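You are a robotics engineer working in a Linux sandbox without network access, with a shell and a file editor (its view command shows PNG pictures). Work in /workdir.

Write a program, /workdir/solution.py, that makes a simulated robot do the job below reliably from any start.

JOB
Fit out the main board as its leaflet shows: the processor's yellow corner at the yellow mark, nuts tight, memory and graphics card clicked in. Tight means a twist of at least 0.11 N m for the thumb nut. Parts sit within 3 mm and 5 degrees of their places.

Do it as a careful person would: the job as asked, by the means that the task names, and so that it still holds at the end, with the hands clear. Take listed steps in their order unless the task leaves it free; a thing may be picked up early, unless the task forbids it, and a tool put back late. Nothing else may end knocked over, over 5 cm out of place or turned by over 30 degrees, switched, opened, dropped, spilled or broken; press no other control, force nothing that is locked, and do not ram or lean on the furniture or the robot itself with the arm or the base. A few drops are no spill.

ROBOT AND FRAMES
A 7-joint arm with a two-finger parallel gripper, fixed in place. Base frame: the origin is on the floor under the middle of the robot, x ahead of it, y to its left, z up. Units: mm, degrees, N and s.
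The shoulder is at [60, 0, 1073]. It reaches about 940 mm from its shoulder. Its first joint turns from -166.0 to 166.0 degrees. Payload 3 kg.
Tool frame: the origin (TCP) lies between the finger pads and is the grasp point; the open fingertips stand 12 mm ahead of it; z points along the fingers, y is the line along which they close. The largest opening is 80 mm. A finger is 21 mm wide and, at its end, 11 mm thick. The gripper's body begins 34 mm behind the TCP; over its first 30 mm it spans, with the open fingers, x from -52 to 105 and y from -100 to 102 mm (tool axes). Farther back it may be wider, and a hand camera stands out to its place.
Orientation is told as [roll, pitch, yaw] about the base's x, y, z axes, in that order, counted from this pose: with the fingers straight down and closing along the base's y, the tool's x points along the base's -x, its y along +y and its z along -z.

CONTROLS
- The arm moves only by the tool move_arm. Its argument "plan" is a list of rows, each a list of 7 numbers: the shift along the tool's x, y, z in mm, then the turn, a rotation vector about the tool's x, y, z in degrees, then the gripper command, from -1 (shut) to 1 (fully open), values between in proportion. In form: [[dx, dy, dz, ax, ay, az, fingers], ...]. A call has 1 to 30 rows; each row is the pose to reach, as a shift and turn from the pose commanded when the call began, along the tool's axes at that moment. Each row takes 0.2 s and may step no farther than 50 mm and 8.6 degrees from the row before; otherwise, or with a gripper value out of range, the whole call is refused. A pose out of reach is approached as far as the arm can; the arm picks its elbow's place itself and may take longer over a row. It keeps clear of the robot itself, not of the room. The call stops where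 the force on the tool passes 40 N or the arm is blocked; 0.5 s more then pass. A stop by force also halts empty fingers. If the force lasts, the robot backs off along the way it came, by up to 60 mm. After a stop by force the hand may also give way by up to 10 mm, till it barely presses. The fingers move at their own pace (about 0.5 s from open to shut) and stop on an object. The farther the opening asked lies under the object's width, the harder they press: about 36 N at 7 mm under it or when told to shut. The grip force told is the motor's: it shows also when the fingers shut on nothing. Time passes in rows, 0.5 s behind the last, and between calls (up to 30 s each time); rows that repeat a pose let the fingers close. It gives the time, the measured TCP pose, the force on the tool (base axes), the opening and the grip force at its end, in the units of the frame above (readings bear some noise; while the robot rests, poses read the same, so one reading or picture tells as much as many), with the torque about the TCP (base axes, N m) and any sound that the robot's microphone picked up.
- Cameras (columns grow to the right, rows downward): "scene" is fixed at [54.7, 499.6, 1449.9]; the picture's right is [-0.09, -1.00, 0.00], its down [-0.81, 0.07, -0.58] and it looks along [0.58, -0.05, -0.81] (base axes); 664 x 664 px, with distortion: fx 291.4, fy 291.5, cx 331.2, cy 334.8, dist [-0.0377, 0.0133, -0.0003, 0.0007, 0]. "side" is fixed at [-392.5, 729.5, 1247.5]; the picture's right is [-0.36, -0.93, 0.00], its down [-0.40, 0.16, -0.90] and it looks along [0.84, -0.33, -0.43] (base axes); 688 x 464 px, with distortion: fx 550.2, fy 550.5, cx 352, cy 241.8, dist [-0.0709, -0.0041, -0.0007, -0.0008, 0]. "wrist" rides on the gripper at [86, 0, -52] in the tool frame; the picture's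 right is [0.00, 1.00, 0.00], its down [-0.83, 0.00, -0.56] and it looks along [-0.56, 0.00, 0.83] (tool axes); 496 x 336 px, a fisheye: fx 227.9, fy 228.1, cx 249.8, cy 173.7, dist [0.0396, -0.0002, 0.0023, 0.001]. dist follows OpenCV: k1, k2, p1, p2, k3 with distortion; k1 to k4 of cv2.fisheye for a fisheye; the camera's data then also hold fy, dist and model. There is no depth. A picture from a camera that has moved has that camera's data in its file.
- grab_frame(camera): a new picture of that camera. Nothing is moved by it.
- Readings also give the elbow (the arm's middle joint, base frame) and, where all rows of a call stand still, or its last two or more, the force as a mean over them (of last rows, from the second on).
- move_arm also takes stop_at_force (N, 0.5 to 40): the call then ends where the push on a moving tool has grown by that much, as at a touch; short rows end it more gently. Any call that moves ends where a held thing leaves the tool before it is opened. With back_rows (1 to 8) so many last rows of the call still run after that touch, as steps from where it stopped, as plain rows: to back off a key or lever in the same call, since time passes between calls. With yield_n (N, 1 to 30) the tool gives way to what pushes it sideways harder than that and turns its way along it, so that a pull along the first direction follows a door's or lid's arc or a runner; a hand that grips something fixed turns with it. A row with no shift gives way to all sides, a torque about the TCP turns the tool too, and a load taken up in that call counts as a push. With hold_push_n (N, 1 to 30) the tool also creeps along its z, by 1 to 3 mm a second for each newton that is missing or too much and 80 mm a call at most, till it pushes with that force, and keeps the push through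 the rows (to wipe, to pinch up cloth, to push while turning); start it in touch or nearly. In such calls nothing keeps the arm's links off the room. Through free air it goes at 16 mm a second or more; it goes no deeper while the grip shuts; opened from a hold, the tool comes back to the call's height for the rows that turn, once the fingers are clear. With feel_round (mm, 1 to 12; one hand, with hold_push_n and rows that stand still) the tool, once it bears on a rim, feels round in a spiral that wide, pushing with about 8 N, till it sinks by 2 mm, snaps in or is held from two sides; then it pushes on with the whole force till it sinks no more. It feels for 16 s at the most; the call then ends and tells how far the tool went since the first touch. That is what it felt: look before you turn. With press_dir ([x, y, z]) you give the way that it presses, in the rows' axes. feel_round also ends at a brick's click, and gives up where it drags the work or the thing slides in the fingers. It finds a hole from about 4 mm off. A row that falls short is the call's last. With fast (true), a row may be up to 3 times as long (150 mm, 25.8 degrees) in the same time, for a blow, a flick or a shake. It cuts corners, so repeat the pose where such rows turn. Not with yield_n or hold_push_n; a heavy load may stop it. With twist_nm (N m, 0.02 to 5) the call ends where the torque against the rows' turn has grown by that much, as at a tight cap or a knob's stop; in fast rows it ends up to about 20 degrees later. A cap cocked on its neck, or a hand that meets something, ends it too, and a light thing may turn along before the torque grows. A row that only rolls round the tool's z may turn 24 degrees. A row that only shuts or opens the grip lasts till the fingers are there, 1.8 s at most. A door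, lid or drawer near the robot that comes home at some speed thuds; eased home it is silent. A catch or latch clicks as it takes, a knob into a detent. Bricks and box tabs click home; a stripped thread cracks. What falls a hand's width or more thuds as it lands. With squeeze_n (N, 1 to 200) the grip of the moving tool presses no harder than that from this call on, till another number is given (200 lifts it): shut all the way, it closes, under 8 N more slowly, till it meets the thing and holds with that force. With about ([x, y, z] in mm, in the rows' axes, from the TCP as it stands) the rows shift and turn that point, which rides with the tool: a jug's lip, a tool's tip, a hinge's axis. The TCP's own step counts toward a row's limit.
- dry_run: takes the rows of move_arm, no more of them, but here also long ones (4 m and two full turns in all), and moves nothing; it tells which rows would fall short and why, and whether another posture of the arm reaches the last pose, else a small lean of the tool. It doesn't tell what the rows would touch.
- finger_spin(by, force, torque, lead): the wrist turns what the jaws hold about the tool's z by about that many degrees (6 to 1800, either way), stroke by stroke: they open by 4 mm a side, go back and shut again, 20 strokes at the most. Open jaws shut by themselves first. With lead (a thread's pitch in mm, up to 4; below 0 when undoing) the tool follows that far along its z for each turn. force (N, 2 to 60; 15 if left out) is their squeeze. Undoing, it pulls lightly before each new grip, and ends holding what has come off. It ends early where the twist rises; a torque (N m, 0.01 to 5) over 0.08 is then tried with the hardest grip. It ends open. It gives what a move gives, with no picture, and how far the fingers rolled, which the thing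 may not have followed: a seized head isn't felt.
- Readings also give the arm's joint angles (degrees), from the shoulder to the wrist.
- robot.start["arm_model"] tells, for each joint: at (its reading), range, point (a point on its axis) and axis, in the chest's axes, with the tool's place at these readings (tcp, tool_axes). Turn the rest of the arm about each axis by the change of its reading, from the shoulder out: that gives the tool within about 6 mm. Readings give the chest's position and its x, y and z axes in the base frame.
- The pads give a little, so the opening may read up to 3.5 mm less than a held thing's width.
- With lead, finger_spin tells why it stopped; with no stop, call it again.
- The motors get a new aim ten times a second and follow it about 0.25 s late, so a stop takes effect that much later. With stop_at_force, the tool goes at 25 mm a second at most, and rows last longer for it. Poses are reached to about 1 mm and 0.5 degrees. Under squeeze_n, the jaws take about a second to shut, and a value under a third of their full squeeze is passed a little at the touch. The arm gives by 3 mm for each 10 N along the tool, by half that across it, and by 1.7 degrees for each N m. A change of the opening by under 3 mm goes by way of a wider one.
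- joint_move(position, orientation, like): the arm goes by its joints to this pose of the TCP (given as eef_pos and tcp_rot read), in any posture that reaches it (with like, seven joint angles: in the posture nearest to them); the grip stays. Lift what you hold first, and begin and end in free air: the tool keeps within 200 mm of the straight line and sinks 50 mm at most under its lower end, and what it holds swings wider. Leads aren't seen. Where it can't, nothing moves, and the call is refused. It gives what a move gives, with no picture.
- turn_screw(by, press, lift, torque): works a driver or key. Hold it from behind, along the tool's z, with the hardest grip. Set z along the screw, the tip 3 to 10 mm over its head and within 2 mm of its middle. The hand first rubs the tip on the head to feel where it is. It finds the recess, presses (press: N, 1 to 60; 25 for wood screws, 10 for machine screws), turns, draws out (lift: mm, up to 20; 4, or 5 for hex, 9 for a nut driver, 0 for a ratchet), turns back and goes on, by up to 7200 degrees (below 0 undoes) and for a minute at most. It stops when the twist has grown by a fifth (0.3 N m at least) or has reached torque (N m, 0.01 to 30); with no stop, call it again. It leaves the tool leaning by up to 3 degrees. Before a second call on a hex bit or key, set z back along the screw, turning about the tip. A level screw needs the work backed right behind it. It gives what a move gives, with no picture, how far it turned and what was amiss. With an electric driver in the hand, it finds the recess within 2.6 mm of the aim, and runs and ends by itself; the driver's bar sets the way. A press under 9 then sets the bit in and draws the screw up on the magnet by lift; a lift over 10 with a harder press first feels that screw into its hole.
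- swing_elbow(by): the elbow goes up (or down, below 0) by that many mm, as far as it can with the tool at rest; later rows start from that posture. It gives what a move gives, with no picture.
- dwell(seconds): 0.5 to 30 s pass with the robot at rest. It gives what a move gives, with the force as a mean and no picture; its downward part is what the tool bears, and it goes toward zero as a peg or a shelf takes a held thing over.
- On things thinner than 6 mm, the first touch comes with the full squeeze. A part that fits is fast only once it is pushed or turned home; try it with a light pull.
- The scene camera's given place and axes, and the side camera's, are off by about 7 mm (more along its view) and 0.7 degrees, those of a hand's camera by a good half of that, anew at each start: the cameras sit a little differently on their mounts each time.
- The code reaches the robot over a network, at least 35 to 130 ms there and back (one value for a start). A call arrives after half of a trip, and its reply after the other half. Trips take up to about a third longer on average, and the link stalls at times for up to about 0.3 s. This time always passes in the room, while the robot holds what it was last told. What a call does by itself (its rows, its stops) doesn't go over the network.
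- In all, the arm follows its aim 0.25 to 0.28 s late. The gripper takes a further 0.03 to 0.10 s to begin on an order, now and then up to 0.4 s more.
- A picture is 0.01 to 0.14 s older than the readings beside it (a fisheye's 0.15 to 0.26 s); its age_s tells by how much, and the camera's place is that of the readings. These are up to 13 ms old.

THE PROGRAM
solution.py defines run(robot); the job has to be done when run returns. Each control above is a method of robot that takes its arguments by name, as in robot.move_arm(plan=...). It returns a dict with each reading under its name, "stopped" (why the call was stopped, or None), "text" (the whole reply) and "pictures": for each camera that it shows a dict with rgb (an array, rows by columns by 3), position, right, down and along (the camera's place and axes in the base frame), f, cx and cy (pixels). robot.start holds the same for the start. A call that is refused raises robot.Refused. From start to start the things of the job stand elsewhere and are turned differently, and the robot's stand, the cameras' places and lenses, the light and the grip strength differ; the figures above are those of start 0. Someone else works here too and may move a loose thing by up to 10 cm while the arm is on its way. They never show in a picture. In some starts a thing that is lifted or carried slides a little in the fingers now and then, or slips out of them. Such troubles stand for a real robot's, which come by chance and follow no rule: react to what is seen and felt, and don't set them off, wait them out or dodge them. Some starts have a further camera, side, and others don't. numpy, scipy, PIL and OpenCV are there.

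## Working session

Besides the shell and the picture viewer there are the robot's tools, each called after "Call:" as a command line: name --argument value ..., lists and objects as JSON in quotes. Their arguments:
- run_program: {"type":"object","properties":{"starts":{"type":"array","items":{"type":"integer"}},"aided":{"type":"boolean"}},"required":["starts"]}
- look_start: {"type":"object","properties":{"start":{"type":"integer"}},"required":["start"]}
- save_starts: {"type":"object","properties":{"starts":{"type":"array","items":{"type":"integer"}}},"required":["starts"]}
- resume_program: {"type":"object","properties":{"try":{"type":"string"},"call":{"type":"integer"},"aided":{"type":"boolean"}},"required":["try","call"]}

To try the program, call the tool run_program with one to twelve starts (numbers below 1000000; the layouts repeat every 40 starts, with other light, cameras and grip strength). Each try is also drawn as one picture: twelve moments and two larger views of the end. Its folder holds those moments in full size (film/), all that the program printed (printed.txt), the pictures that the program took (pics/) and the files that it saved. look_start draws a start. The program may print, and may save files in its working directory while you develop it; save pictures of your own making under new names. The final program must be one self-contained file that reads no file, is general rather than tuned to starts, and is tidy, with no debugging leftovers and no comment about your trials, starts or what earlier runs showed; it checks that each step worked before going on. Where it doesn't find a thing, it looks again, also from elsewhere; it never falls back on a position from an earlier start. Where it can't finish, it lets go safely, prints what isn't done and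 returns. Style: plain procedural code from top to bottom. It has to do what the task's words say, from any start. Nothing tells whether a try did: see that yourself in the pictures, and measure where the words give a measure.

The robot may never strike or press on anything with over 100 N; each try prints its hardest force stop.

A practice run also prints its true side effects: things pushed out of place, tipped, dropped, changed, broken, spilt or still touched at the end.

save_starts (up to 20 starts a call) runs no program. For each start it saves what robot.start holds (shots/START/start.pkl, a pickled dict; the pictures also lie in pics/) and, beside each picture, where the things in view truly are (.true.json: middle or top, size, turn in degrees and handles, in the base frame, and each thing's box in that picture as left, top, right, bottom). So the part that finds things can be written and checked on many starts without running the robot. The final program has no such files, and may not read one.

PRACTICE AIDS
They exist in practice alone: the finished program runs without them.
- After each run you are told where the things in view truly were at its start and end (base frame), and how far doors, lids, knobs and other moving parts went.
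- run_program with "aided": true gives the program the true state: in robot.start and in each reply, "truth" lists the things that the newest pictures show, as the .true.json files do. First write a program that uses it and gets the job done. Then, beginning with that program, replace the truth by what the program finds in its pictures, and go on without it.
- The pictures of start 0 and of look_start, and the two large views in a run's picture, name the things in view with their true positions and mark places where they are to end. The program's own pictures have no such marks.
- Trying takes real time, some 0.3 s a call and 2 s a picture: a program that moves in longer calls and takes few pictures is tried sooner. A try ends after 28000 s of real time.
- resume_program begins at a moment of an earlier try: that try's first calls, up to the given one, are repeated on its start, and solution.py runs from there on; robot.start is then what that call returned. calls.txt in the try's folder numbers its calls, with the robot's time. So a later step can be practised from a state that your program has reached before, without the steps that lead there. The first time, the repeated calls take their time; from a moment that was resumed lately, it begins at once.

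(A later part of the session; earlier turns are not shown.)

```bash
cd /workdir; cat src/50_find.py
```

```text
# ---------------------------------------------------------------- finding the things

SURE, CLEAR = 0.63, 0.72  # a part counts as found, and as known beyond doubt, if so much of its outline shows


def rough_places(name, mix, least, size, z):
    """Where a large coloured thing may lie: where it was last seen, by the fixed camera, by sweeping the hand's."""
    if name in state:
        yield state[name][:3, 3]
    middle = np.array([SHOULDER[0] + 300, 0, z])
    scene = make_view(state["robot"].grab_frame(camera="scene")["pictures"]["scene"])
    near = [place for place in patches(scene, middle, 950, mix, least, size)
            if 250 < np.linalg.norm((place - SHOULDER)[:2]) < 950]
    yield from near[:2]
    for yaw in (45, 0, 90, -45):
        spot = carry(shift(*SHOULDER[:2]) @ spin(z=yaw), (620, 0, z))
        yield from patches(look(spot, 400, yaw, 75), spot, 350, mix, least, size, 1)


def board_in_sight(eye):
    """The board's outline, less what the fitted parts and the held one hide."""
    things = fitted_things()
    if state["held"]:
        things.append((state["tool"] @ state["held"]["pose"], PARTS[state["held"]["kind"]]["boxes"]))
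    rows = BOARD
    for pose, boxes in things:
        to_part = inverse(pose) @ state["board"]
        rows = rows[~hidden_by(carry(to_part, eye), carry(to_part, rows[:, :3]), boxes)]
    return rows


def spot_board(view, near):
    """The board's pose in one picture, and the share of its outline that shows there."""
    found = None, 0.0
    for place in patches(view, near, 230, GREEN, 0.15, 170, 1):
        for span, step in ((24, 4), (65, 5)):
            if found[1] < 0.5:
                guesses = search(BOARD, place, span, step, yawed(range(0, 360, 3)), view, 2.5)
                found = best_fit(board_in_sight, guesses, [view], (8, 8, 8, 0, 0, 5))
    return found


def find_board():
    """Finds the main board from above."""
    for place in rough_places("board", GREEN, 0.15, 170, BOARD_Z):
        for yaw in (0, 40):
            view = look(place, 290, bearing(place) + yaw, 80)
            pose, share = spot_board(view, place)
            if share > 0.4:
                return pose, view
    raise Trouble("the main board was not found")


def calibrate():
    """Finds the board and, by seeing it from all sides, the camera's true place on the hand."""
    told = state["mount"]
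    for _ in range(3):
        board, view = find_board()
        views = [view] + [look(board[:3, 3], distance, bearing(board[:3, 3]) + yaw, dip)
                          for yaw, distance, dip in ((-70, 200, 58), (0, 220, 40), (75, 200, 62), (150, 200, 72))]
        board, _ = fit(BOARD, board, views, (8, 8, 8, 0, 0, 2), (14, 11, 8, 6, 4, 3, 2, 2), (5, 5, 5, 1, 1, 1))
        debug("calibrated", P(board), state["mount"][:3, 3])
        if min(fit(BOARD, board, [view], (0.2, 0.2, 0.2, 0, 0, 0), (2,))[1] for view in views) > 0.45:
            state["board"] = board
            return
        state["mount"] = told
    raise Trouble("the camera could not be calibrated on the main board")


def see_board(view):
    """Brings the board's pose up to date from a picture. Tells whether it lay about where it was before."""
    board, share = fit(board_in_sight, state["board"], [view], (3, 3, 0.1, 0, 0, 1), (8, 5, 3, 2, 2))
    debug("board", D(inverse(state["board"]) @ board), round(share, 2))
    if share > 0.4:
        state["board"] = board
    return share > 0.4


def check_board():
    """Looks at the board from above, and searches for it if it has been moved."""
    place = state["board"][:3, 3]
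    if not see_board(look(place, 240, bearing(place), 70)):
        state["board"] = at_height(find_board()[0], place[2])
        place = state["board"][:3, 3]
        if not see_board(look(place, 220, bearing(place) + 60, 65)):
            raise Trouble("the main board was not found")


def find_holder():
    """Finds the parts holder from above; returns the picture."""
    for place in rough_places("holder", PINK, 0.2, 240, HOLDER_Z):
        for turn in (0, -50):
            view = look(place, 330, bearing(place) + turn, 75)
            for middle in patches(view, place, 250, PINK, 0.2, 240, 1):
                guesses = search(HOLDER, middle, 70, 5, yawed(bearing(middle) + np.arange(-150, -61, 2)), view, 4)
                guesses += [state["holder"]] if "holder" in state else []
                holder, share = best_fit(HOLDER, guesses, [view], (8, 8, 0.1, 0, 0, 4))
                debug("holder", P(holder), round(share, 2))
                if share > 0.35:
                    state["holder"] = holder
                    return view
    raise Trouble("the parts holder was not found")


def plainest(kind, views, place):
    """The views in the form that best shows a loose part at this place, with the fitted parts as screens."""
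    if kind == "thumb nut":  # against the dark board, only the plain light tells exactly where its edges are
        views = [dict(by_hue(view), plain=view) if on_board(place) else by_hue(view) for view in views]
    return [dict(view, screens=fitted_things()) for view in views]


def resting_guesses(kind, rests, view, patch):
    """Likely poses of a part that rests in one of these ways with its coloured spot on the line of sight to a patch."""
    spot, _, _, size = PARTS[kind]["spot"]
    eye = camera_of(view)[:3, 3]
    levels = [BOARD_Z, *(HOLDER_Z + high[2] for _, high in HOLDER_BOXES[1:3]), HOLDER_Z, TABLE_Z]
    guesses = []
    for turn, height, yaw_step in rests:
        rise = height + carry(turn, spot)[2]
        places = [eye + (patch - eye) * (z + rise - eye[2]) / (patch[2] - eye[2]) for z in levels]
        place = min(places, key=lambda place: abs(ground_under(place) + rise - place[2]))
        turns = yawed(range(0, 360, yaw_step), turn @ shift(*-np.array(spot)))
        guesses += search(PARTS[kind]["outline"], place, 0.4 * size, max(size / 10, 2), turns, view, 1.5,
                          1 if len(rests) > 1 else 2)
    return guesses


def loose_fit(kind, guess, views, slack):
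    """A loose part fitted to the views. Its share counts less if it has fallen, and where it would sink into things."""
    fallen = slack == FALLEN_SLACK
    reaches = (9, 7, 5, 3, 2, 2) if fallen else (7, 5, 3, 2, 2)
    pose, share = fit(PARTS[kind]["outline"], guess, views, slack, reaches, least=PARTS[kind]["points"])
    if any(other == kind and gap(state["board"] @ place, pose)[0] < 15 for other, place in state["fitted"]):
        share = 0.0
    if fallen:
        sunk = -clearance(carry(pose, box_points(PARTS[kind]["boxes"], 8)), obstacles()[:3] + fitted_things())
        share -= 0.05 + 0.015 * max(sunk - 2, 0)
    return {"kind": kind, "pose": pose, "share": share, "slack": slack}


def clearest(parts):
    return max(parts, key=lambda part: part["share"])


def sighting(kind, views, patch):
    """The part whose coloured spot shows at a patch of the last view: at rest as usual, or else fallen."""
    model, views = PARTS[kind], plainest(kind, views, patch)
    found = [loose_fit(kind, guess, views, model["slack"])
             for guess in resting_guesses(kind, model["rests"], views[-1], patch)]
    if clearest(found)["share"] < CLEAR:
        for guess in resting_guesses(kind, model["falls"], views[-1], patch):
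            found.append(loose_fit(kind, guess, views[-1:], FALLEN_SLACK))
        if len(views) > 1:  # one view tells their distance poorly
            fallen = sorted((part for part in found if part["slack"] == FALLEN_SLACK), key=lambda part: -part["share"])
            found = [part for part in found if part["slack"] != FALLEN_SLACK]
            for part in fallen[:4]:
                sight = unit(part["pose"][:3, 3] - camera_of(views[-1])[:3, 3])
                found += [loose_fit(kind, shift(*(k * sight)) @ part["pose"], views, FALLEN_SLACK) for k in (-9, 0, 9)]
    return clearest(found)


def hints(kind, view, middle, span):
    """Places where a part's coloured spot may show: on the holder's places for it, then on patches of its colour."""
    spot, mix, least, size = PARTS[kind]["spot"]
    for home in PARTS[kind]["homes"]:
        place = carry(state["holder"] @ shift(*home), [spot])
        if np.linalg.norm(place - middle) < span and in_sight(view, place).all():
            yield place[0]
    found = patches(plainest(kind, [view], middle)[0], middle, span, mix, least, size, 16)
    yield from [patch for patch in found if not explained(kind, view, patch)][:wanted(kind) + 4]


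def explained(kind, view, patch):
    """Tells whether a patch shows a fitted part, a thing of like colour, or a place that has been found empty."""
    eye, spot = camera_of(view)[:3, 3], PARTS[kind]["spot"][0]
    places = [carry(state["board"] @ place, spot) for other, place in state["fitted"] if other == kind]
    places += [carry(state["board"], place) for place in LOOKALIKES.get(kind, ())]
    places += [place for other, place in state["empty"] if other == kind]
    if kind == "processor":
        places += [part["pose"][:3, 3] for part in state["loose"] if part["kind"] == "thumb nut" and part["share"] > CLEAR]
    return any(np.linalg.norm(np.cross(place - eye, unit(patch - eye))) < 9 for place in places)


def remember(kind, view, patch):
    """Notes the loose part that shows at a patch, unless it is known better."""
    seen = sighting(kind, [view], patch)
    same = [part for part in state["loose"] if part["kind"] == kind and gap(part["pose"], seen["pose"])[0] < 14]
    if seen["share"] > 0.47 and not same:
        state["loose"].append(seen)
    elif same and seen["share"] > same[0]["share"]:
        same[0].update(seen)


def expect(kind, pose):
    """Notes a loose part where it has been left."""
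    state["loose"].append({"kind": kind, "pose": pose, "share": 1.0, "slack": FALLEN_SLACK})


def forget(part):
    state["loose"] = [other for other in state["loose"] if other is not part]


def wanted(kind):
    """How many parts of a kind are still to be fitted."""
    return sum(other == kind for other, _ in STEPS) - sum(other == kind for other, _ in state["fitted"])


def missing(kind):
    """Tells whether fewer parts of a kind have been seen clearly than are still to be fitted."""
    return sum(part["kind"] == kind and part["share"] > SURE for part in state["loose"]) < wanted(kind)


def survey(needed=PARTS, first=()):
    """Looks over the given places, the holder and its surroundings, till the needed kinds of parts are found."""
    state["loose"] = []
    view = find_holder()
    middle = carry(state["holder"], (0, 0, 20))
    spots = [(-90, -80, 40), (40, -60, -50), (-120, 40, -40), (150, 100, 30), (200, -120, 0), (-250, -100, 0),
             (0, 200, 0), (400, 0, 0)]
    spots = [(place, 0) for place in first] + [(carry(state["holder"], (x, y, 20)), turn) for x, y, turn in spots]
    spots += [(state["board"][:3, 3], turn) for turn in (-60, 60, 150)]
    for index, (place, turn) in enumerate([*spots, (None, 0)]):
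        for kind in filter(missing, reversed(PARTS)):
            for patch in hints(kind, view, middle, 270):
                remember(kind, view, patch)
                if not missing(kind):
                    break
        if place is None or (index > 0 and not any(map(missing, needed))):
            break
        middle = place
        view = look(middle, 230, bearing(middle) + turn, 66)
    ranked = sorted(state["loose"], key=lambda part: -part["share"])
    debug("survey", *["\n   %s %s %.2f" % (p["kind"], P(p["pose"]), p["share"]) for p in ranked])
    state["loose"] = [part for kind in PARTS for part in [p for p in ranked if p["kind"] == kind][:wanted(kind)]]
    state["surveyed"] = True


def loose_parts(kind):
    """The loose parts of a kind; they are searched for if none is known."""
    for _ in range(2):
        parts = [part for part in state["loose"] if part["kind"] == kind]
        if parts:
            return parts
        survey([kind])
    raise Trouble(f"no {kind} was found")
```

```bash
cd /workdir; cat src/60_handle.py
```

```text
# ---------------------------------------------------------------- picking up

def grip(x, y, z, yaw, pitch=0.0):
    """The tool in a part's frame: its fingertips' middle at a place, its fingers pointing down the part's z."""
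    return shift(x, y, z) @ spin(z=yaw) @ spin(y=pitch) @ DOWNWARD @ shift(z=-12)


def lean_of(tool):
    return tilt_of(tool @ DOWNWARD)


def strain(pose):
    """A cost for tool poses at or beyond the arm's limits."""
    return 10 * max(overreach(pose), 0) + 3 * max(abs(wrist_roll(pose) + 45) - 150, 0) + 3 * max(-28 - wrist_bend(pose), 0)


def awkwardness(tool):
    """A cost for coming down to a tool pose, whatever stands in the way."""
    return strain(tool) + strain(withdrawn(tool, 45)) + abs(wrist_roll(tool) + 20) / 30 + lean_of(tool) / 2


def crowding(tool, opening, things):
    """A cost for coming down to a tool pose close by things, or where the hand has met something before."""
    room = room_along([withdrawn(tool, distance) for distance in (0, 12, 30)], hand_points(opening), things)
    met = [30 + 30 * (opening > wide - 2) for other, wide in state["met"]
           if gap(other, tool)[0] < 10 and abs(other[:3, 1] @ tool[:3, 1]) > 0.9 and other[2, 3] > tool[2, 3] - 2]
    return 4 * max(7 - room, 0) + 100 * max(0.5 - room, 0) + sum(met)


def cheapest(options, extra):
    """The least total cost of options (cost, choice) with a further cost that is slow to tell, and its choice."""
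    best = np.inf, None
    for cost, choice in sorted(options, key=lambda option: option[0]):
        if cost < best[0]:
            best = min(best, (cost + extra(choice), choice), key=lambda option: option[0])
    return best


def nut_grips():
    """By the head, from above at best; a nut held otherwise is set down and taken anew, once or twice."""
    forms = [(0, 0, 0, 12), (12, 0, 0, 7), (30, 0, 0, 1),  # cost, pitch, the head beside the pads' middle, its depth
             *[(cost, k * pitch, 0, depth) for pitch in (7, 11, 15, 20, 27) for k in (-1, 1)
               for cost, depth in ((45, 8), (60, 1))],
             (45, -42, 5, 2), (90, -135, 5, 0), (90, 160, 0, 1),
             *[(110 + abs(side) + 8 - 2 * depth, 90, side, depth) for side in (0, -7, 7) for depth in (2, 4)],
             *[(120, k * pitch, 0, 2) for pitch in (60, 75, 105, 120) for k in (-1, 1)]]
    heads = [(cost, shift(z=7) @ spin(y=pitch) @ DOWNWARD @ shift(side, 0, depth - 12), 15)
             for cost, pitch, side, depth in forms]
    ends = [(125 + abs(side), spin(x=90) @ grip(side, 0, -3, yaw), 26) for side in (0, -6, 6) for yaw in (0, 180)]
    return [(cost, spin(z=yaw) @ holding, width) for cost, holding, width in heads + ends for yaw in range(0, 360, 15)]


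def slanted_grips(thickness, top, slant, depth):
    """For a leaning plate that is thin along x: one pad so deep past its top, the other's tip on its face; and the width."""
    width = (thickness + depth * np.sin(np.radians(slant))) / np.cos(np.radians(slant))
    return [(shift(side * thickness / 2, 0, top) @ spin(y=-side * slant) @ grip(-side * width / 2, 0, -depth, yaw), width)
            for side in (-1, 1) for yaw in (90, 270)]


def stick_grips():
    """From above; at a slant if it leans; by its edges if it lies flat."""
    grips = [(cost + z, grip(0, 0, z, yaw), 7) for cost, yaw in ((0, 90), (20, 270)) for z in (0.5, 6)]
    for slant in range(10, 66, 3):
        depth = min(31 * np.cos(np.radians(slant)) - 7 * np.sin(np.radians(slant)), 18)
        grips += [(50 + slant / 3 + 6 * max(slant - 58, 0), *way) for way in slanted_grips(7, 20.5, slant, depth)]
    return grips + [(150 + abs(x) / 2 - 2 * depth, stick_face(side) @ grip(x, 0, -depth, yaw, pitch), 41)
                    for side in (-1, 1) for x in (0, -20, 20) for yaw in (0, 180)
                    for depth, pitch in ((2.6, 0), (9, 0), (0.5, -12), (0.5, 12))]


def card_grips():
    """From above; at a slant if it leans far."""
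    grips = [(0, grip(-8, 0, 18, 0), 37), (20, grip(8, 0, 18, 180), 37)]
    return grips + [(80 + slant - 2 * depth + abs(x) / 10, shift(x) @ spin(z=90) @ holding, width)
                    for x in range(-60, 61, 6) for slant in (8, 16, 24, 32) for depth in (10, 15)
                    for holding, width in slanted_grips(37, 50, slant, depth)]


# The ways to hold each part: a cost, the tool in the part's frame, and the width between the fingers.
GRIPS = {
    "processor": [(cost, grip(0, 0, z, yaw), 40) for cost, z in ((0, -3.5), (25, -2), (45, -1)) for yaw in (0, 90, 180, 270)],
    "water block": [(cost + abs(pitch) / 3, grip(0, 0, z + abs(pitch) / 4, yaw, pitch), 50)
                    for cost, z in ((0, -7), (10, -3)) for pitch in (0, -8, 8, -16, 16) for yaw in (0, 90, 180, 270)],
    "thumb nut": nut_grips(),
    "memory stick": stick_grips(),
    "graphics card": card_grips(),
}


def ready(kind, holding):
    """Tells whether a part can be fitted in this grip."""
    return kind == "water block" or lean_of(holding) < 5


def seats(kind, place, holding):
    """The part's possible frames on the board, each with a cost for this grip."""
    yaws = {"water block": (0, 180), "thumb nut": range(0, 360, 15)}.get(kind, (0,))
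    return [(awkwardness(state["board"] @ place @ spin(z=yaw) @ holding), place @ spin(z=yaw)) for yaw in yaws]


def bystanders(place):
    """Beside the holder, things that the job does not use may stand close to a part."""
    x, y, _ = carry(inverse(state["holder"]), place)
    beside = abs(x) > 122.5 and ground_under(place) == TABLE_Z
    return [(state["holder"], [block_of(x + np.sign(x) * 122, y, 100, 200, -9, 49)])] if beside else []


def plan_grasp(part, place):
    """The best grip for a loose part: its cost, and the tool in the part's frame with the width and the opening."""
    kind, pose, things = part["kind"], part["pose"], obstacles(but=part)
    unknown = bystanders(pose[:3, 3])

    def extra(choice):
        holding, _, opening = choice
        cost = crowding(pose @ holding, opening, things)
        cost += np.clip(-8 * room_along([pose @ holding], hand_points(opening), unknown), 0, 50)
        if kind != "thumb nut" and ready(kind, holding):
            cost += min(seat_cost for seat_cost, _ in seats(kind, place, holding))
        elif kind != "thumb nut" and tilt_of(pose) < 4:
            cost += 200
        return cost

    options = []
    for cost, holding, width in GRIPS[kind]:
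        tool = pose @ holding
        if lean_of(tool) < 53 and abs(tool[2, 1]) < {"thumb nut": 0.14, "graphics card": 0.75}.get(kind, 0.5):
            cost += awkwardness(tool)
            options += [(cost, (holding, width, width + 12)), (cost + 20, (holding, width, width + 6))]
    return cheapest(options, extra)


def has_fallen(part):
    return part["slack"] == FALLEN_SLACK or on_board(part["pose"][:3, 3])


def see_again(part, views):
    """Brings a loose part's pose up to date from close pictures. Tells by how much it changed."""
    kind, before = part["kind"], part["pose"]
    spot, mix, least, size = PARTS[kind]["spot"]
    shown = plainest(kind, views, before[:3, 3])
    found = [loose_fit(kind, before, shown, part["slack"])]
    found[0]["share"] += 0.02
    if found[0]["share"] < 0.67 or kind == "thumb nut" or has_fallen(part):
        near = patches(shown[-1], carry(before, spot), 30, mix, least, size, 1)
        found += [sighting(kind, views, patch) for patch in near or [carry(before, spot)]]
    seen = clearest(found)
    debug("see", kind, P(seen["pose"]), [round(f["share"], 2) for f in found], "fallen" * (seen["slack"] == FALLEN_SLACK))
    if seen["share"] < (0.47 if has_fallen(seen) or kind == "memory stick" else 0.52):
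        forget(part)
        if seen["share"] < 0.4:
            state["empty"].append((kind, carry(before, spot)))
        raise Trouble(f"the {kind} is no longer where it was seen")
    part.update(seen)
    return gap(before, part["pose"])


def see_held(view):
    """Brings the held part's pose in the hand up to date from a picture; it may have slid since it was gripped."""
    held, tool = state["held"], view["tool"]
    outline = PARTS[held["kind"]]["outline"]
    pose, share = fit(outline, tool @ held["gripped"], [view], (0.4, 0.7, 0.4, 0.5, 0.3, 0.7), (4, 3, 2, 2), axes=tool)
    if share < 0.85 * held["share"]:
        slid = [raised(tool @ held["gripped"], z) for z in np.arange(-25, 6, 2.5)]
        other = best_fit(outline, slid, [view], (0.6, 0.7, 2, 0.7, 2, 0.7), reaches=(5, 4, 3, 2, 2), axes=tool)
        debug("slid?", round(share, 2), round(other[1], 2))
        if other[1] > share + 0.12:
            pose, share = other
            held["gripped"] = inverse(tool) @ pose
    debug("held", D(inverse(tool) @ pose @ inverse(held["pose"])), round(share, 2))
    if share < 0.4 or not holds():
        raise Trouble(f"the {held['kind']} is not seen in the hand")
    held.update(pose=inverse(tool) @ pose, share=max(share, 0.75))


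def hold(part, width):
    """Notes that the fingers have shut on a part."""
    gripped = inverse(state["tool"]) @ part["pose"]
    state["held"] = {"kind": part["kind"], "pose": gripped, "gripped": gripped, "width": width, "share": 0.85,
                     "from": part["pose"], "loosely": False, "troubles": 0}
    brief("shut")
    if not holds():
        raise Trouble(f"the fingers missed the {part['kind']}")


def holds():
    """Tells whether the fingers stand as wide as the held part is."""
    return abs(state["width"] + 1 - state["held"]["width"]) < 3


def reach_round(tool, name):
    """Lowers the open fingers gently round a thing."""
    settle(withdrawn(tool, 40), 1.2)
    if not move(withdrawn(tool, 1), step=4, stop_at_force=6) and state["tool"][2, 3] > tool[2, 3] + 1.5:
        state["met"].append((tool, state["opening"]))
        raise Trouble(f"the hand met something on its way to the {name}")
    settle(tool, 0.6)


def scoop(kind, holding):
    """Squeezes a leaning part lightly while the hand rises, till it stands straight between the pads."""
    thickness, tips, squeeze = {"memory stick": (7, 12, 4), "graphics card": (37, 34, 18)}[kind]
    set_fingers(0, squeeze)
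    for _ in range(20):
        brief("scoop")
        if state["width"] < thickness + 1.5:
            break
        move(raised(state["aim"], 3), step=1, rest=2)
    set_fingers(0)
    x, y, _ = holding[:3, 0] * (holding[:3, 0] @ holding[:3, 3])
    hold({"kind": kind, "pose": state["tool"] @ inverse(grip(x, y, tips, yaw_of(holding)))}, thickness)
    state["held"]["loosely"] = True


def look_closely(part):
    """Looks at a loose part from nearby, at a fallen one from two sides. Returns the views."""
    middle = part["pose"][:3, 3]
    along = {"memory stick": 1, "graphics card": 0}.get(part["kind"])
    yaw = bearing(middle) if along is None else np.degrees(np.arctan2(*part["pose"][1::-1, along]))
    turn = -55 if wrap(yaw - bearing(middle)) > 0 else 55
    views = [look(middle, 150, yaw + turn, 50)]
    known = part["share"] > CLEAR
    if not has_fallen(part) and see_again(part, views)[0] > 12 and known:
        raise Trouble(f"the {part['kind']} has been moved")
    if has_fallen(part):
        views.append(look(middle, 150, yaw - turn, 50))
        see_again(part, views)
    return views


def reach_for(part, views, plan):
    """Puts the open fingers round a loose part, by a plan that is made anew if the part is seen to lie otherwise."""
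    for _ in range(3):
        cost, choice = plan()
        if cost > 400:
            raise Trouble(f"the {part['kind']} cannot be reached where it lies")
        holding, width, opening = choice
        debug("grasp", part["kind"], round(cost), D(holding), "w %.0f %.0f" % (width, opening), "tool", P(part["pose"] @ holding @ DOWNWARD))
        set_fingers(opening)
        travel(withdrawn(part["pose"] @ holding, 45))
        views.append(snap())
        if np.less(see_again(part, views), (4, 8)).all():
            break
    reach_round(part["pose"] @ holding, part["kind"])
    forget(part)
    return holding, width


def pick_up(kind, place):
    """Takes a loose part of this kind and lifts it clear; a graphics card that lies too flat is only tipped up."""
    part = min(loose_parts(kind), key=lambda part: plan_grasp(part, place)[0] + 300 * (part["share"] < SURE))
    views = look_closely(part)
    if kind == "graphics card" and plan_grasp(part, place)[0] > 400:
        return raise_card(part, views)
    holding, width = reach_for(part, views, lambda: plan_grasp(part, place))
    if kind in ("memory stick", "graphics card") and 5 < lean_of(holding) < 70:
        scoop(kind, holding)
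    else:
        set_fingers(0)
        hold(part, width)
    go(raised(state["aim"], 25), step=6, rest=2)


# ---------------------------------------------------------------- setting down and taking anew

def let_go(opening=None):
    """Opens the fingers a little and draws them up."""
    state["held"] = None
    set_fingers(opening or state["width"] + 8)
    go(raised(state["aim"], 45), step=15, rest=2)


def touch_down(tool, margin):
    """Lowers the held part till it touches, which is expected within a margin of this tool pose."""
    travel(raised(tool, margin + 20))
    if move(raised(tool, margin), step=4, stop_at_force=5):
        settle(raised(tool, margin), 1.0)
        move(raised(tool, -margin), step=1.2, stop_at_force=3)
    brief("touch down " + D(inverse(tool) @ state["tool"]))
    if not holds():
        raise Trouble(f"the {state['held']['kind']} has left the hand")


def set_down(pose, rest):
    """Leaves the held part at a pose, from which it is expected to come to a rest."""
    kind = state["held"]["kind"]
    touch_down(pose @ inverse(state["held"]["pose"]), 8)
    let_go()
    expect(kind, rest)


def cheapest_stand(poses, extra=lambda pose: 0):
    """Of poses on the holder for the held part, the one that suits the hand and keeps clear of the loose parts."""
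    held, things = state["held"], obstacles()
    points = box_points(PARTS[held["kind"]]["boxes"], 8)

    def further(pose):
        room = clearance(carry(pose, points), loose_things(state["loose"]))
        return crowding(pose @ inverse(held["pose"]), held["width"] + 8, things) + 10 * max(18 - room, 0) + extra(pose)

    return cheapest([(awkwardness(pose @ inverse(held["pose"])), pose) for pose in poses], further)[1]


def nut_rise(pose):
    """How high a nut's middle lies over its lowest point."""
    return max(radius * np.hypot(*pose[:2, 2]) - z * pose[2, 2] for z, radius in ((-13, 5), (1, 7.9), (13, 7.9)))


def settled_nut(pose):
    """The pose in which a nut comes to rest when it is let go."""
    heading = np.degrees(np.arctan2(pose[1, 2], pose[0, 2]))
    rest = frame(pose[:3, 3], (0, 0, heading)) @ spin(y=0 if tilt_of(pose) < 20 else 90 if tilt_of(pose) < 140 else 180)
    return raised(rest, nut_rise(rest) - nut_rise(pose))


def turn_nut(place):
    """Sets a nut that is held aslant down on the holder: upright if the hand can lean that far, else on its side."""
    held = state["held"]["pose"]
    askew = np.degrees(np.arctan2(-held[0, 2], -held[2, 2])) if abs(held[1, 2]) < 0.7 else 90
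    upright = abs(askew) < 50
    lean = -np.clip(askew, -39, 39) if upright else np.sign(askew) * np.clip(abs(askew), 90, 110) - askew
    spots = ([(*PEDESTAL, 9), (45, 0, 6)] if upright else []) + [(x, y, 0) for x in (15, 90) for y in (-75, -50)]
    turns = yawed(range(0, 360, 20), spin(y=lean) @ DOWNWARD @ frame(turn=turn_of(held)))
    poses = [raised(shift(*carry(state["holder"], spot)) @ turn, nut_rise(turn)) for spot in spots for turn in turns]
    pose = cheapest_stand(poses, lambda pose: 0 if upright else
                          plan_grasp({"kind": "thumb nut", "pose": settled_nut(pose)}, place)[0])
    debug("turn nut", round(askew), round(lean), P(pose), "tool", P(pose @ inverse(held) @ DOWNWARD))
    set_down(pose, settled_nut(pose))


def lean_stick():
    """Lays a flat memory stick half over a pair of the holder's clips, so that it tips into the gap beside them."""
    side = -np.sign(state["held"]["pose"][2, 0])
    flat = spin(z=90 + 90 * side) @ spin(y=-90 * side)  # the same face up, and its top toward x
    poses = [state["holder"] @ shift(-72.5, -6) @ spin(z=yaw) @ shift(8.5, 0, 18.5) @ flat for yaw in (0, 180)]
    aside = [state["holder"] @ shift(95, -30, 3.5) @ spin(z=yaw) @ flat for yaw in (0, 180)]
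    pose = cheapest_stand(poses + aside, lambda pose: 100 * (pose[2, 3] < HOLDER_Z + 10))
    debug("lean stick", D(inverse(state["holder"]) @ pose))
    tipped_over = raised(pose, -6) @ spin(y=30 * side)
    set_down(pose, tipped_over if pose[2, 3] > HOLDER_Z + 10 else pose)


def put_aside():
    """Sets the held part down, a nut on a free spot of the holder and another part where it was taken."""
    held, pose = state["held"], state["held"]["from"]
    if held["kind"] == "thumb nut":
        turns = yawed(range(0, 360, 30), DOWNWARD @ frame(turn=turn_of(held["pose"])))
        pose = cheapest_stand([raised(shift(*carry(state["holder"], (x, y, 0))) @ turn, nut_rise(turn))
                               for x in (15, 90) for y in (-75, -50) for turn in turns])
    set_down(pose, pose)


def grip_anew():
    """Stands the held memory stick on the holder, where it keeps upright between the loosened pads, and grips it anew."""
    yaw = 90 if state["held"]["pose"][0, 1] < 0 else 270
    pose = cheapest_stand([state["holder"] @ shift(x, -40, 20.5) @ spin(z=turn) for x in (0, 95) for turn in (0, 180)])
    tool = pose @ grip(0, 0, 0.5, yaw)
    touch_down(tool, 16)
    state["held"] = None
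    set_fingers(9.5)
    settle(tool, 0.6)
    set_fingers(0)
    pose, _ = fit(memory_outline, pose, [snap()], (5, 0.5, 0.4, 0.5, 0.3, 0.7), (10, 7, 5, 3, 2, 2), axes=state["tool"])
    debug("anew", D(inverse(tool) @ pose), round(_, 2))
    hold({"kind": "memory stick", "pose": pose}, 7)
    go(raised(state["aim"], 25), step=6, rest=2)
```

```bash
cd /workdir; cat src/65_drag.py src/67_card.py src/70_fit.py
```

```text
# ---------------------------------------------------------------- bringing things within reach

# Sturdy places to pinch, with their widths and the fingers' opening: the board's port block and power socket,
# and the holder's empty processor stand.
BOARD_HANDLES = [*[(grip(95.5, y, 9.5, yaw), 17, 26) for y in (-70, -29, 12) for yaw in (90, 270)],
                 *[(grip(-94.5, y, 4, yaw), 11, 16.5) for y in (-55, -30) for yaw in (90, 270)]]
HOLDER_HANDLES = [(grip(*PEDESTAL, 2.5, yaw), 30, 39) for yaw in (90, 270)]


def drag(name, handles, way, lift=0.0):
    """Pinches the board or the holder and slides it over the table, with all that lies on it."""
    things, options = obstacles(), []
    for holding, width, opening in handles:
        tool = state[name] @ holding
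        options.append((awkwardness(tool) + strain(shift(*way) @ tool), (tool, width, opening)))
    cost, (tool, width, opening) = cheapest(options, lambda handle: crowding(handle[0], handle[2], things))
    debug("drag", name, way, width, round(cost))
    if cost > 150:
        raise Trouble(f"the {name} cannot be reached")
    set_fingers(opening)
    travel(raised(tool, 45))
    reach_round(tool, name)
    set_fingers(0)
    start, aim = state["tool"][:3, 3], state["aim"]
    slide = [raised(aim, lift), *path(raised(aim, lift), raised(shift(*way) @ aim, lift), 5), *[shift(*way) @ aim] * 3]
    arrived = abs(state["width"] + 1 - width) < 3 and follow(slide, stop_at_force=25)
    brief("dragged")
    moved = shift(*((state["tool"][:3, 3] - start) * (1, 1, 0)))
    if name == "holder":
        for part in state["loose"]:
            part["pose"] = moved @ part["pose"] if on_holder(part["pose"][:3, 3]) else part["pose"]
        state["drawn"] = moved @ state["drawn"]
    state[name] = moved @ state[name]
    let_go(opening)
    if not arrived:
        state["met"].append((tool, opening))
        raise Trouble(f"the {name} did not slide")


def way_in(tools, points, others):
    """The slide toward the table's front that brings the tool poses within reach, and its points past other things."""
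    options = []
    for turn in (0, -15, 15, -30, 30):
        direction = carry(spin(z=yaw_of(state["holder"]) + turn), (0, -1, 0))
        for length in range(20, 150, 5):
            if max(overreach(shift(*(length * direction)) @ tool) for tool in tools) < -10:
                room = min(clearance(points + step * direction, others) for step in range(5, length + 1, 5))
                options.append((abs(turn) + length + 100 * max(3 - room, 0), length * direction))
                break
    if not options:
        raise Trouble("a place is too far away")
    return min(options, key=lambda option: option[0])[1]


def fetch_board():
    """Draws the board nearer if a place on it that is still to be filled lies out of reach."""
    tools = [raised(state["board"] @ place @ GRIPS[kind][0][1], height)
             for kind, place in STEPS[len(state["fitted"]):] for height in (0, 45)]
    if max(map(overreach, tools)) > 0:
        points = carry(state["board"], box_points(BOARD_BOXES[:1], 10))
        way = way_in(tools, points, [(state["holder"], HOLDER_BOXES[:1])] + loose_things(state["loose"]))
        check_board()
        drag("board", BOARD_HANDLES, way)
        check_board()


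def fetch_holder(kind):
    """Draws the holder nearer if a part of this kind stands on it out of reach."""
    parts = [part for part in loose_parts(kind) if on_holder(part["pose"][:3, 3])]
    poses = [part["pose"] if tilt_of(part["pose"]) < 10 else shift(*part["pose"][:3, 3]) @ shift(z=-10) for part in parts]
    if kind == "graphics card" and parts:
        poses.append(state["holder"] @ shift(*CARD_HOME))
    tools = [raised(pose @ GRIPS[kind][0][1], height) for pose in poses for height in (0, 45)]
    if tools and max(map(overreach, tools)) > 0:
        points = carry(state["holder"], box_points(HOLDER_BOXES[:1], 10))
        beside = [part for part in state["loose"] if not on_holder(part["pose"][:3, 3])]
        way = way_in(tools, points, [(state["board"], BOARD_BOXES[:1])] + loose_things(beside))
        find_holder()
        drag("holder", HOLDER_HANDLES, way)


def return_holder():
    """Slides the holder back by as much as it was drawn, with its front lifted over the table's edge."""
    way = -state["drawn"][:3, 3]
    if np.linalg.norm(way) > 15:
        find_holder()
        drag("holder", HOLDER_HANDLES, way, 6)




# ---------------------------------------------------------------- a fallen graphics card

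def bracket_grip(slant):
    """The tool on the end of the card's bracket, close by the cover: from the top at slant 0, from the stripes at 90."""
    corner = shift(84, -18.5, 51.5) @ spin(x=max(slant - 90, 0)) @ shift(y=12)
    return corner @ spin(x=min(slant, 90)) @ grip(0, 10.5, 0, 270)


def tipping(pose):
    """The poses of a card that lies on its fan as it is tipped over its cover's edge and then its contacts; and the tool's."""
    cover, contacts = shift(0, 18.5, -45.2), shift(0, -14, -56.4)
    cards = [pose @ cover @ spin(x=angle) @ inverse(cover) for angle in np.linspace(0, 71, 27)]
    cards += [cards[-1] @ contacts @ spin(x=angle) @ inverse(contacts) for angle in np.linspace(2.5, 41, 16)]
    return cards, [card @ bracket_grip(max(104 - 3.4 * index, 27)) for index, card in enumerate(cards)]


def pull_card(part, way):
    """Slides a card that lies flat over the table, under the shut fingertips."""
    touch = part["pose"] @ shift(0, -18.5, -12)
    tool = min((touch @ spin(x=slant) @ grip(0, 10.5, 0, 270) for slant in range(90, 136, 5)), key=awkwardness)
    debug("pull", P(tool @ DOWNWARD), overreach(tool), way)
    set_fingers(0)
    travel(raised(tool, 20))
    if move(raised(tool, -5), step=2, stop_at_force=4):
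        raise Trouble("the graphics card is not felt where it was seen")
    follow(path(state["aim"], shift(*way) @ state["aim"], 4), hold_push_n=8, press_dir=downward())
    brief("pulled " + D(inverse(tool) @ state["tool"]))
    let_go(14)
    part["pose"] = shift(*way) @ part["pose"]


def lean_card(part, views):
    """Pinches the bracket of the flat card lightly, and tips the card over till it leans on the holder's rear clips."""
    reach_for(part, views, lambda: (0, (bracket_grip(104), 1.5, 14)))
    set_fingers(0, squeeze=5)
    cards, tools = tipping(part["pose"])
    brief("pinched " + D(inverse(state["holder"]) @ cards[-1] @ shift(0, -14, -56.4)))
    debug("over", [round(overreach(p)) for p in tools[::4]], [round(wrist_bend(p)) for p in tools[::4]])
    tipped_up = 0.5 < state["width"] < 3 and follow(tools[1:] + tools[-1:], stop_at_force=9)
    brief("tipped")
    let_go(14)
    expect("graphics card", cards[-1])
    if not tipped_up:
        raise Trouble("the graphics card did not tip up")


def raise_card(part, views):
    """Takes a card that lies flat behind the holder a step on: it is pulled square to the holder's edge, or leaned on it."""
    find_holder()
    foot = inverse(state["holder"]) @ part["pose"] @ shift(0, 18.5, -45.2) @ spin(x=90)
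    space, front = foot[1, 3] - 160, -state["holder"][:3, 1]
    short = 1.15 * max(map(overreach, tipping(part["pose"])[1]))
    debug("raise card", D(foot), short)
    if tilt_of(foot) > 8 or abs(yaw_of(foot)) > 45 or abs(foot[0, 3]) > 120 or space < -5:
        raise Trouble("the graphics card cannot be raised where it lies")
    if short > 0 or abs(yaw_of(foot)) > 3 or abs(foot[0, 3]) > 35:
        if short + 8 > space:
            drag("holder", HOLDER_HANDLES, front * (short + 12 - space))
        aside = (np.clip(foot[0, 3], -20, 20) - foot[0, 3]) * state["holder"][:3, 0]
        pull_card(part, aside + front * (max(short + 12, space) + 6))
    else:
        if abs(space - 41) > 1.5:
            drag("holder", HOLDER_HANDLES, front * (41 - space))
        lean_card(part, views)


def stow_card():
    """Stands the held card between its clips on the holder."""
    held, pose = state["held"], state["holder"] @ shift(*CARD_HOME)
    travel(raised(pose, 52) @ inverse(held["pose"]))
    swings = [state["tool"] @ spin(y=angle) @ held["pose"] for angle in (0, -5, 5, -10, 10)]
    seen, share = best_fit(card_outline, swings, [snap()], (4, 0.5, 4, 0.5, 4, 0.5), reaches=(9, 7, 5, 3, 2), axes=state["tool"])
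    debug("stow", D(inverse(state["tool"] @ held["pose"]) @ seen), round(share, 2))
    if share > 0.5:
        held["pose"] = inverse(state["tool"]) @ seen
    tool = pose @ inverse(held["pose"])
    touch_down(tool, 32)
    if state["tool"][2, 3] > tool[2, 3] + 10:
        push_down(8, 3, feel_round=3)
        brief("feel " + D(inverse(tool) @ state["tool"]))
    if state["tool"][2, 3] > tool[2, 3] + 10:
        raise Trouble("the graphics card does not go between its clips")
    let_go()
    expect("graphics card", pose)
# ---------------------------------------------------------------- fitting

# For each part: the height over its seat from which it is aimed, how exactly, and the height under which it is in.
ENTRY = {"processor": (5.5, 0.35, 1.95), "water block": (15, 0.7, 4), "thumb nut": (13.5, 0.5, 6.2),
         "memory stick": (14, 0.6, 7), "graphics card": (14, 0.5, 2.5)}
PITCH = 0.8  # of the studs' thread
TIGHT = 0.11  # N m


def over(seat, height):
    """The tool's pose with the held part so high over its seat."""
    return raised(state["board"] @ seat, height) @ inverse(state["held"]["pose"])


def offset_from(seat):
    """The held part's frame, told from its seat."""
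    return inverse(state["board"] @ seat) @ state["tool"] @ state["held"]["pose"]


def aim_at(seat, height, within):
    """Holds the part exactly over its seat, by pictures that show both."""
    for _ in range(4):
        settle(over(seat, height), within)
        view = snap()
        see_held(view)
        if not see_board(view):
            raise Trouble("the main board is no longer where it was seen")
        debug("aim", D(offset_from(seat)))
        if np.linalg.norm(offset_from(seat)[:2, 3]) < within and offset_from(seat)[2, 3] > height - 2:
            return


def set_in(place):
    """Carries the held part to its place and lowers it in. Returns the seat that it took."""
    kind = state["held"]["kind"]
    aim_height, within, inside = ENTRY[kind]
    for _ in range(3):
        seat = cheapest(seats(kind, place, inverse(state["held"]["pose"])),
                        lambda seat: crowding(over(seat, 4), state["width"] + 9, obstacles()))[1]
        travel(over(seat, aim_height + 18))
        view = snap()
        see_held(view)
        if see_board(view):
            break
        check_board()
    for attempt in range(4):
        aim_at(seat, aim_height, within)
        move(over(seat, -3), step=1.2, stop_at_force=4)
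        brief("down " + D(offset_from(seat)))
        if offset_from(seat)[2, 3] > inside:
            push_down(9 if kind in ("memory stick", "graphics card") else 4, 7)
            brief("lean " + D(offset_from(seat)))
        if offset_from(seat)[2, 3] > inside and attempt and not state["clicked"]:
            push_down(7, 3, feel_round=1.5)
            brief("feel " + D(offset_from(seat)))
        on_socket = kind == "processor" and attempt and offset_from(seat)[2, 3] < 3  # the fingertips may bear on it
        if offset_from(seat)[2, 3] <= inside or on_socket or state["clicked"]:
            return seat
        go(raised(state["aim"], aim_height - offset_from(seat)[2, 3]), step=3)
    raise Trouble(f"the {kind} does not go in")


def press_home():
    """Pushes the held part down till its latch has clicked, and eases off."""
    for force in (15, 22, 28):
        push_down(force, 8)
        brief("press")
        if state["clicked"] and force > 15:
            break
    push_down(2, 3)
    if not state["clicked"]:
        raise Trouble(f"the {state['held']['kind']} did not click in")


def see_fitted(kind, seat, view, heights=(0,)):
    """A part's frame told from its seat, and the share of its outline that shows there."""
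    see_board(view)
    place = state["board"] @ seat
    pose, share = best_fit(PARTS[kind]["outline"], [raised(place, z) for z in heights], [view], (1, 1, 2, 1, 1, 1))
    debug("fitted?", kind, D(inverse(place) @ pose), round(share, 2))
    return inverse(place) @ pose, share


def spin_nut(seat, height, **options):
    """One run of finger_spin on a nut so high over its seat. Tells whether the twist rose to the torque asked."""
    set_fingers(24)
    tips = carry(state["board"] @ seat, (0, 0, 17.3 + max(height, 0)))
    settle(frame(tips, (0, 0, yaw_of(state["tool"]))) @ DOWNWARD, 0.6)
    reply = note(state["robot"].finger_spin(lead=PITCH, **options))
    state.update(aim=state["tool"], opening=state["width"])
    brief("spin %s " % options + D(inverse(state["board"] @ seat) @ state["tool"] @ DOWNWARD))
    return "twist" in (reply["stopped"] or "")


def nut_height(seat):
    """How high the nut under the hand stands over its seat."""
    offset, share = see_fitted("thumb nut", seat, snap(), (0, 2, 4, 6))
    if share < 0.45 or np.linalg.norm(offset[:2, 3]) > 3:
        raise Trouble("the thumb nut is not on its stud")
    return offset[2, 3]


def tighten(seat, height):
    """Spins the nut down its stud, draws it up with the hardest grip, and tests its twist."""
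    state["held"] = None
    for _ in range(6):
        seated = spin_nut(seat, height, by=float(np.clip(360 * (height + 0.8) / PITCH, 300, 1200)), force=20, torque=0.08)
        height = nut_height(seat)
        if seated and height < 1.2:
            break
    for reserve in (0.02, 0.015, 0.01, 0.005):
        spin_nut(seat, 0, by=400, force=60, torque=2 * TIGHT)
        if spin_nut(seat, 0, by=60, force=60, torque=TIGHT + reserve) and nut_height(seat) < 1.2:
            return
    raise Trouble("the thumb nut does not get tight")


def check_fitted(kind, seat):
    """Looks whether a part sits in its place, if need be from a second side."""
    view = snap()
    for turn in (50, -50, None):
        offset, share = see_fitted(kind, seat, view)
        distance, angle = gap(np.eye(4), offset)
        if share > 0.5 and distance < 2.2 and angle < 1.7:
            return
        if turn:
            middle = (state["board"] @ seat)[:3, 3]
            view = look(middle, 170, bearing(middle) + turn, 55)
    raise Trouble(f"the {kind} does not sit in its place")


def take(kind, place):
    """Gets a part into the hand; it is set down and taken anew till it is held as it has to be."""
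    for _ in range(16):
        held = state["held"]
        if not held:
            fetch_board()
            if kind in ("memory stick", "graphics card"):
                fetch_holder(kind)
            pick_up(kind, place)
        elif held["loosely"] and kind == "memory stick":
            grip_anew()
        elif held["loosely"]:
            stow_card()
        elif ready(kind, inverse(held["gripped"])):
            return
        elif kind == "thumb nut":
            turn_nut(place)
        else:
            lean_stick()
    raise Trouble(f"the {kind} could not be stood upright")


def uncover_memory():
    """Stands the graphics card back between its clips if it has fallen across the holder."""
    kind, place = STEPS[-1]
    if any(part["kind"] == kind and tilt_of(part["pose"]) > 10 and on_holder(part["pose"][:3, 3]) for part in state["loose"]):
        fetch_holder(kind)
        find_holder()
        state["loose"] = [part for part in state["loose"] if part["kind"] != "memory stick"]
        for home in PARTS["memory stick"]["homes"]:  # they may stand hidden under it
            expect("memory stick", state["holder"] @ shift(*home))
        pick_up(kind, place)
    if state["held"]:
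        stow_card()
        survey(["memory stick"])


def resume(kind):
    """Looks at a part that has been let go at its seat. Tells whether it could be finished there."""
    seat, state["placed"] = state["placed"], None
    middle = (state["board"] @ seat)[:3, 3]
    offset, share = see_fitted(kind, seat, look(middle, 150, bearing(middle) + 30, 50), (0, 3, 6, 9))
    if share > 0.5 and kind == "thumb nut":
        state["placed"] = seat
        set_fingers(24)
        travel(frame(middle + (0, 0, 60), (0, 0, bearing(middle) + 45)) @ DOWNWARD)
        tighten(seat, offset[2, 3])
        return True
    if share > 0.5:
        expect(kind, state["board"] @ seat @ offset)
    return False


def install(kind, place):
    """Takes a part and fits it."""
    if state["placed"] is None or not resume(kind):
        take(kind, place)
        state["clicked"] = False
        seat = set_in(place)
        if kind in ("memory stick", "graphics card"):
            press_home()
        state["placed"] = seat
        if kind == "thumb nut":
            tighten(seat, offset_from(seat)[2, 3])
    let_go()
    check_fitted(kind, state["placed"])
    state["fitted"].append((kind, state["placed"]))
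    state["placed"] = None


# ---------------------------------------------------------------- the job

def recover():
    """After a trouble: frees the hand, rises, and looks where the things are now."""
    where, lost = state["tool"][:3, 3], state["held"] is not None and not holds()
    if lost:
        state.update(held=None, empty=[])
    if not state["held"]:
        set_fingers(max(state["opening"], state["width"] + 5))
    move(raised(state["aim"], max(CLEAR_Z + 20 - where[2], 0)), step=8)
    check_board()
    if state["held"]:
        state["held"]["troubles"] += 1
        if state["held"]["troubles"] > 1:
            put_aside()
    if not state["held"] and state["placed"] is None and len(state["fitted"]) < len(STEPS):
        set_fingers(80)
        survey([STEPS[len(state["fitted"])][0]], [np.r_[where[:2], BOARD_Z]] if lost else [])


def persist(action, *arguments):
    """Does a step, and tries again after a trouble."""
    for attempt in range(10):
        try:
            if attempt:
                recover()
            return action(*arguments)
        except Trouble as trouble:
            debug("TROUBLE", trouble)
            brief()
            last = trouble
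    raise last


def run(robot):
    begin(robot)
    home = state["tool"]
    try:
        calibrate()
        survey()
        for kind, place in STEPS:
            debug("=====", kind)
            if kind == "memory stick":
                persist(uncover_memory)
            persist(install, kind, place)
    except (Trouble, robot.Refused) as trouble:
        left = ", ".join(kind for kind, _ in STEPS[len(state["fitted"]):])
        print(f"Stopped: {trouble}. Not fitted: {left}.")
    try:
        if state["held"] and holds():
            put_aside()
        persist(return_holder)
        travel(home)
    except (Trouble, robot.Refused) as trouble:
        print(f"Not tidied up: {trouble}.")
```

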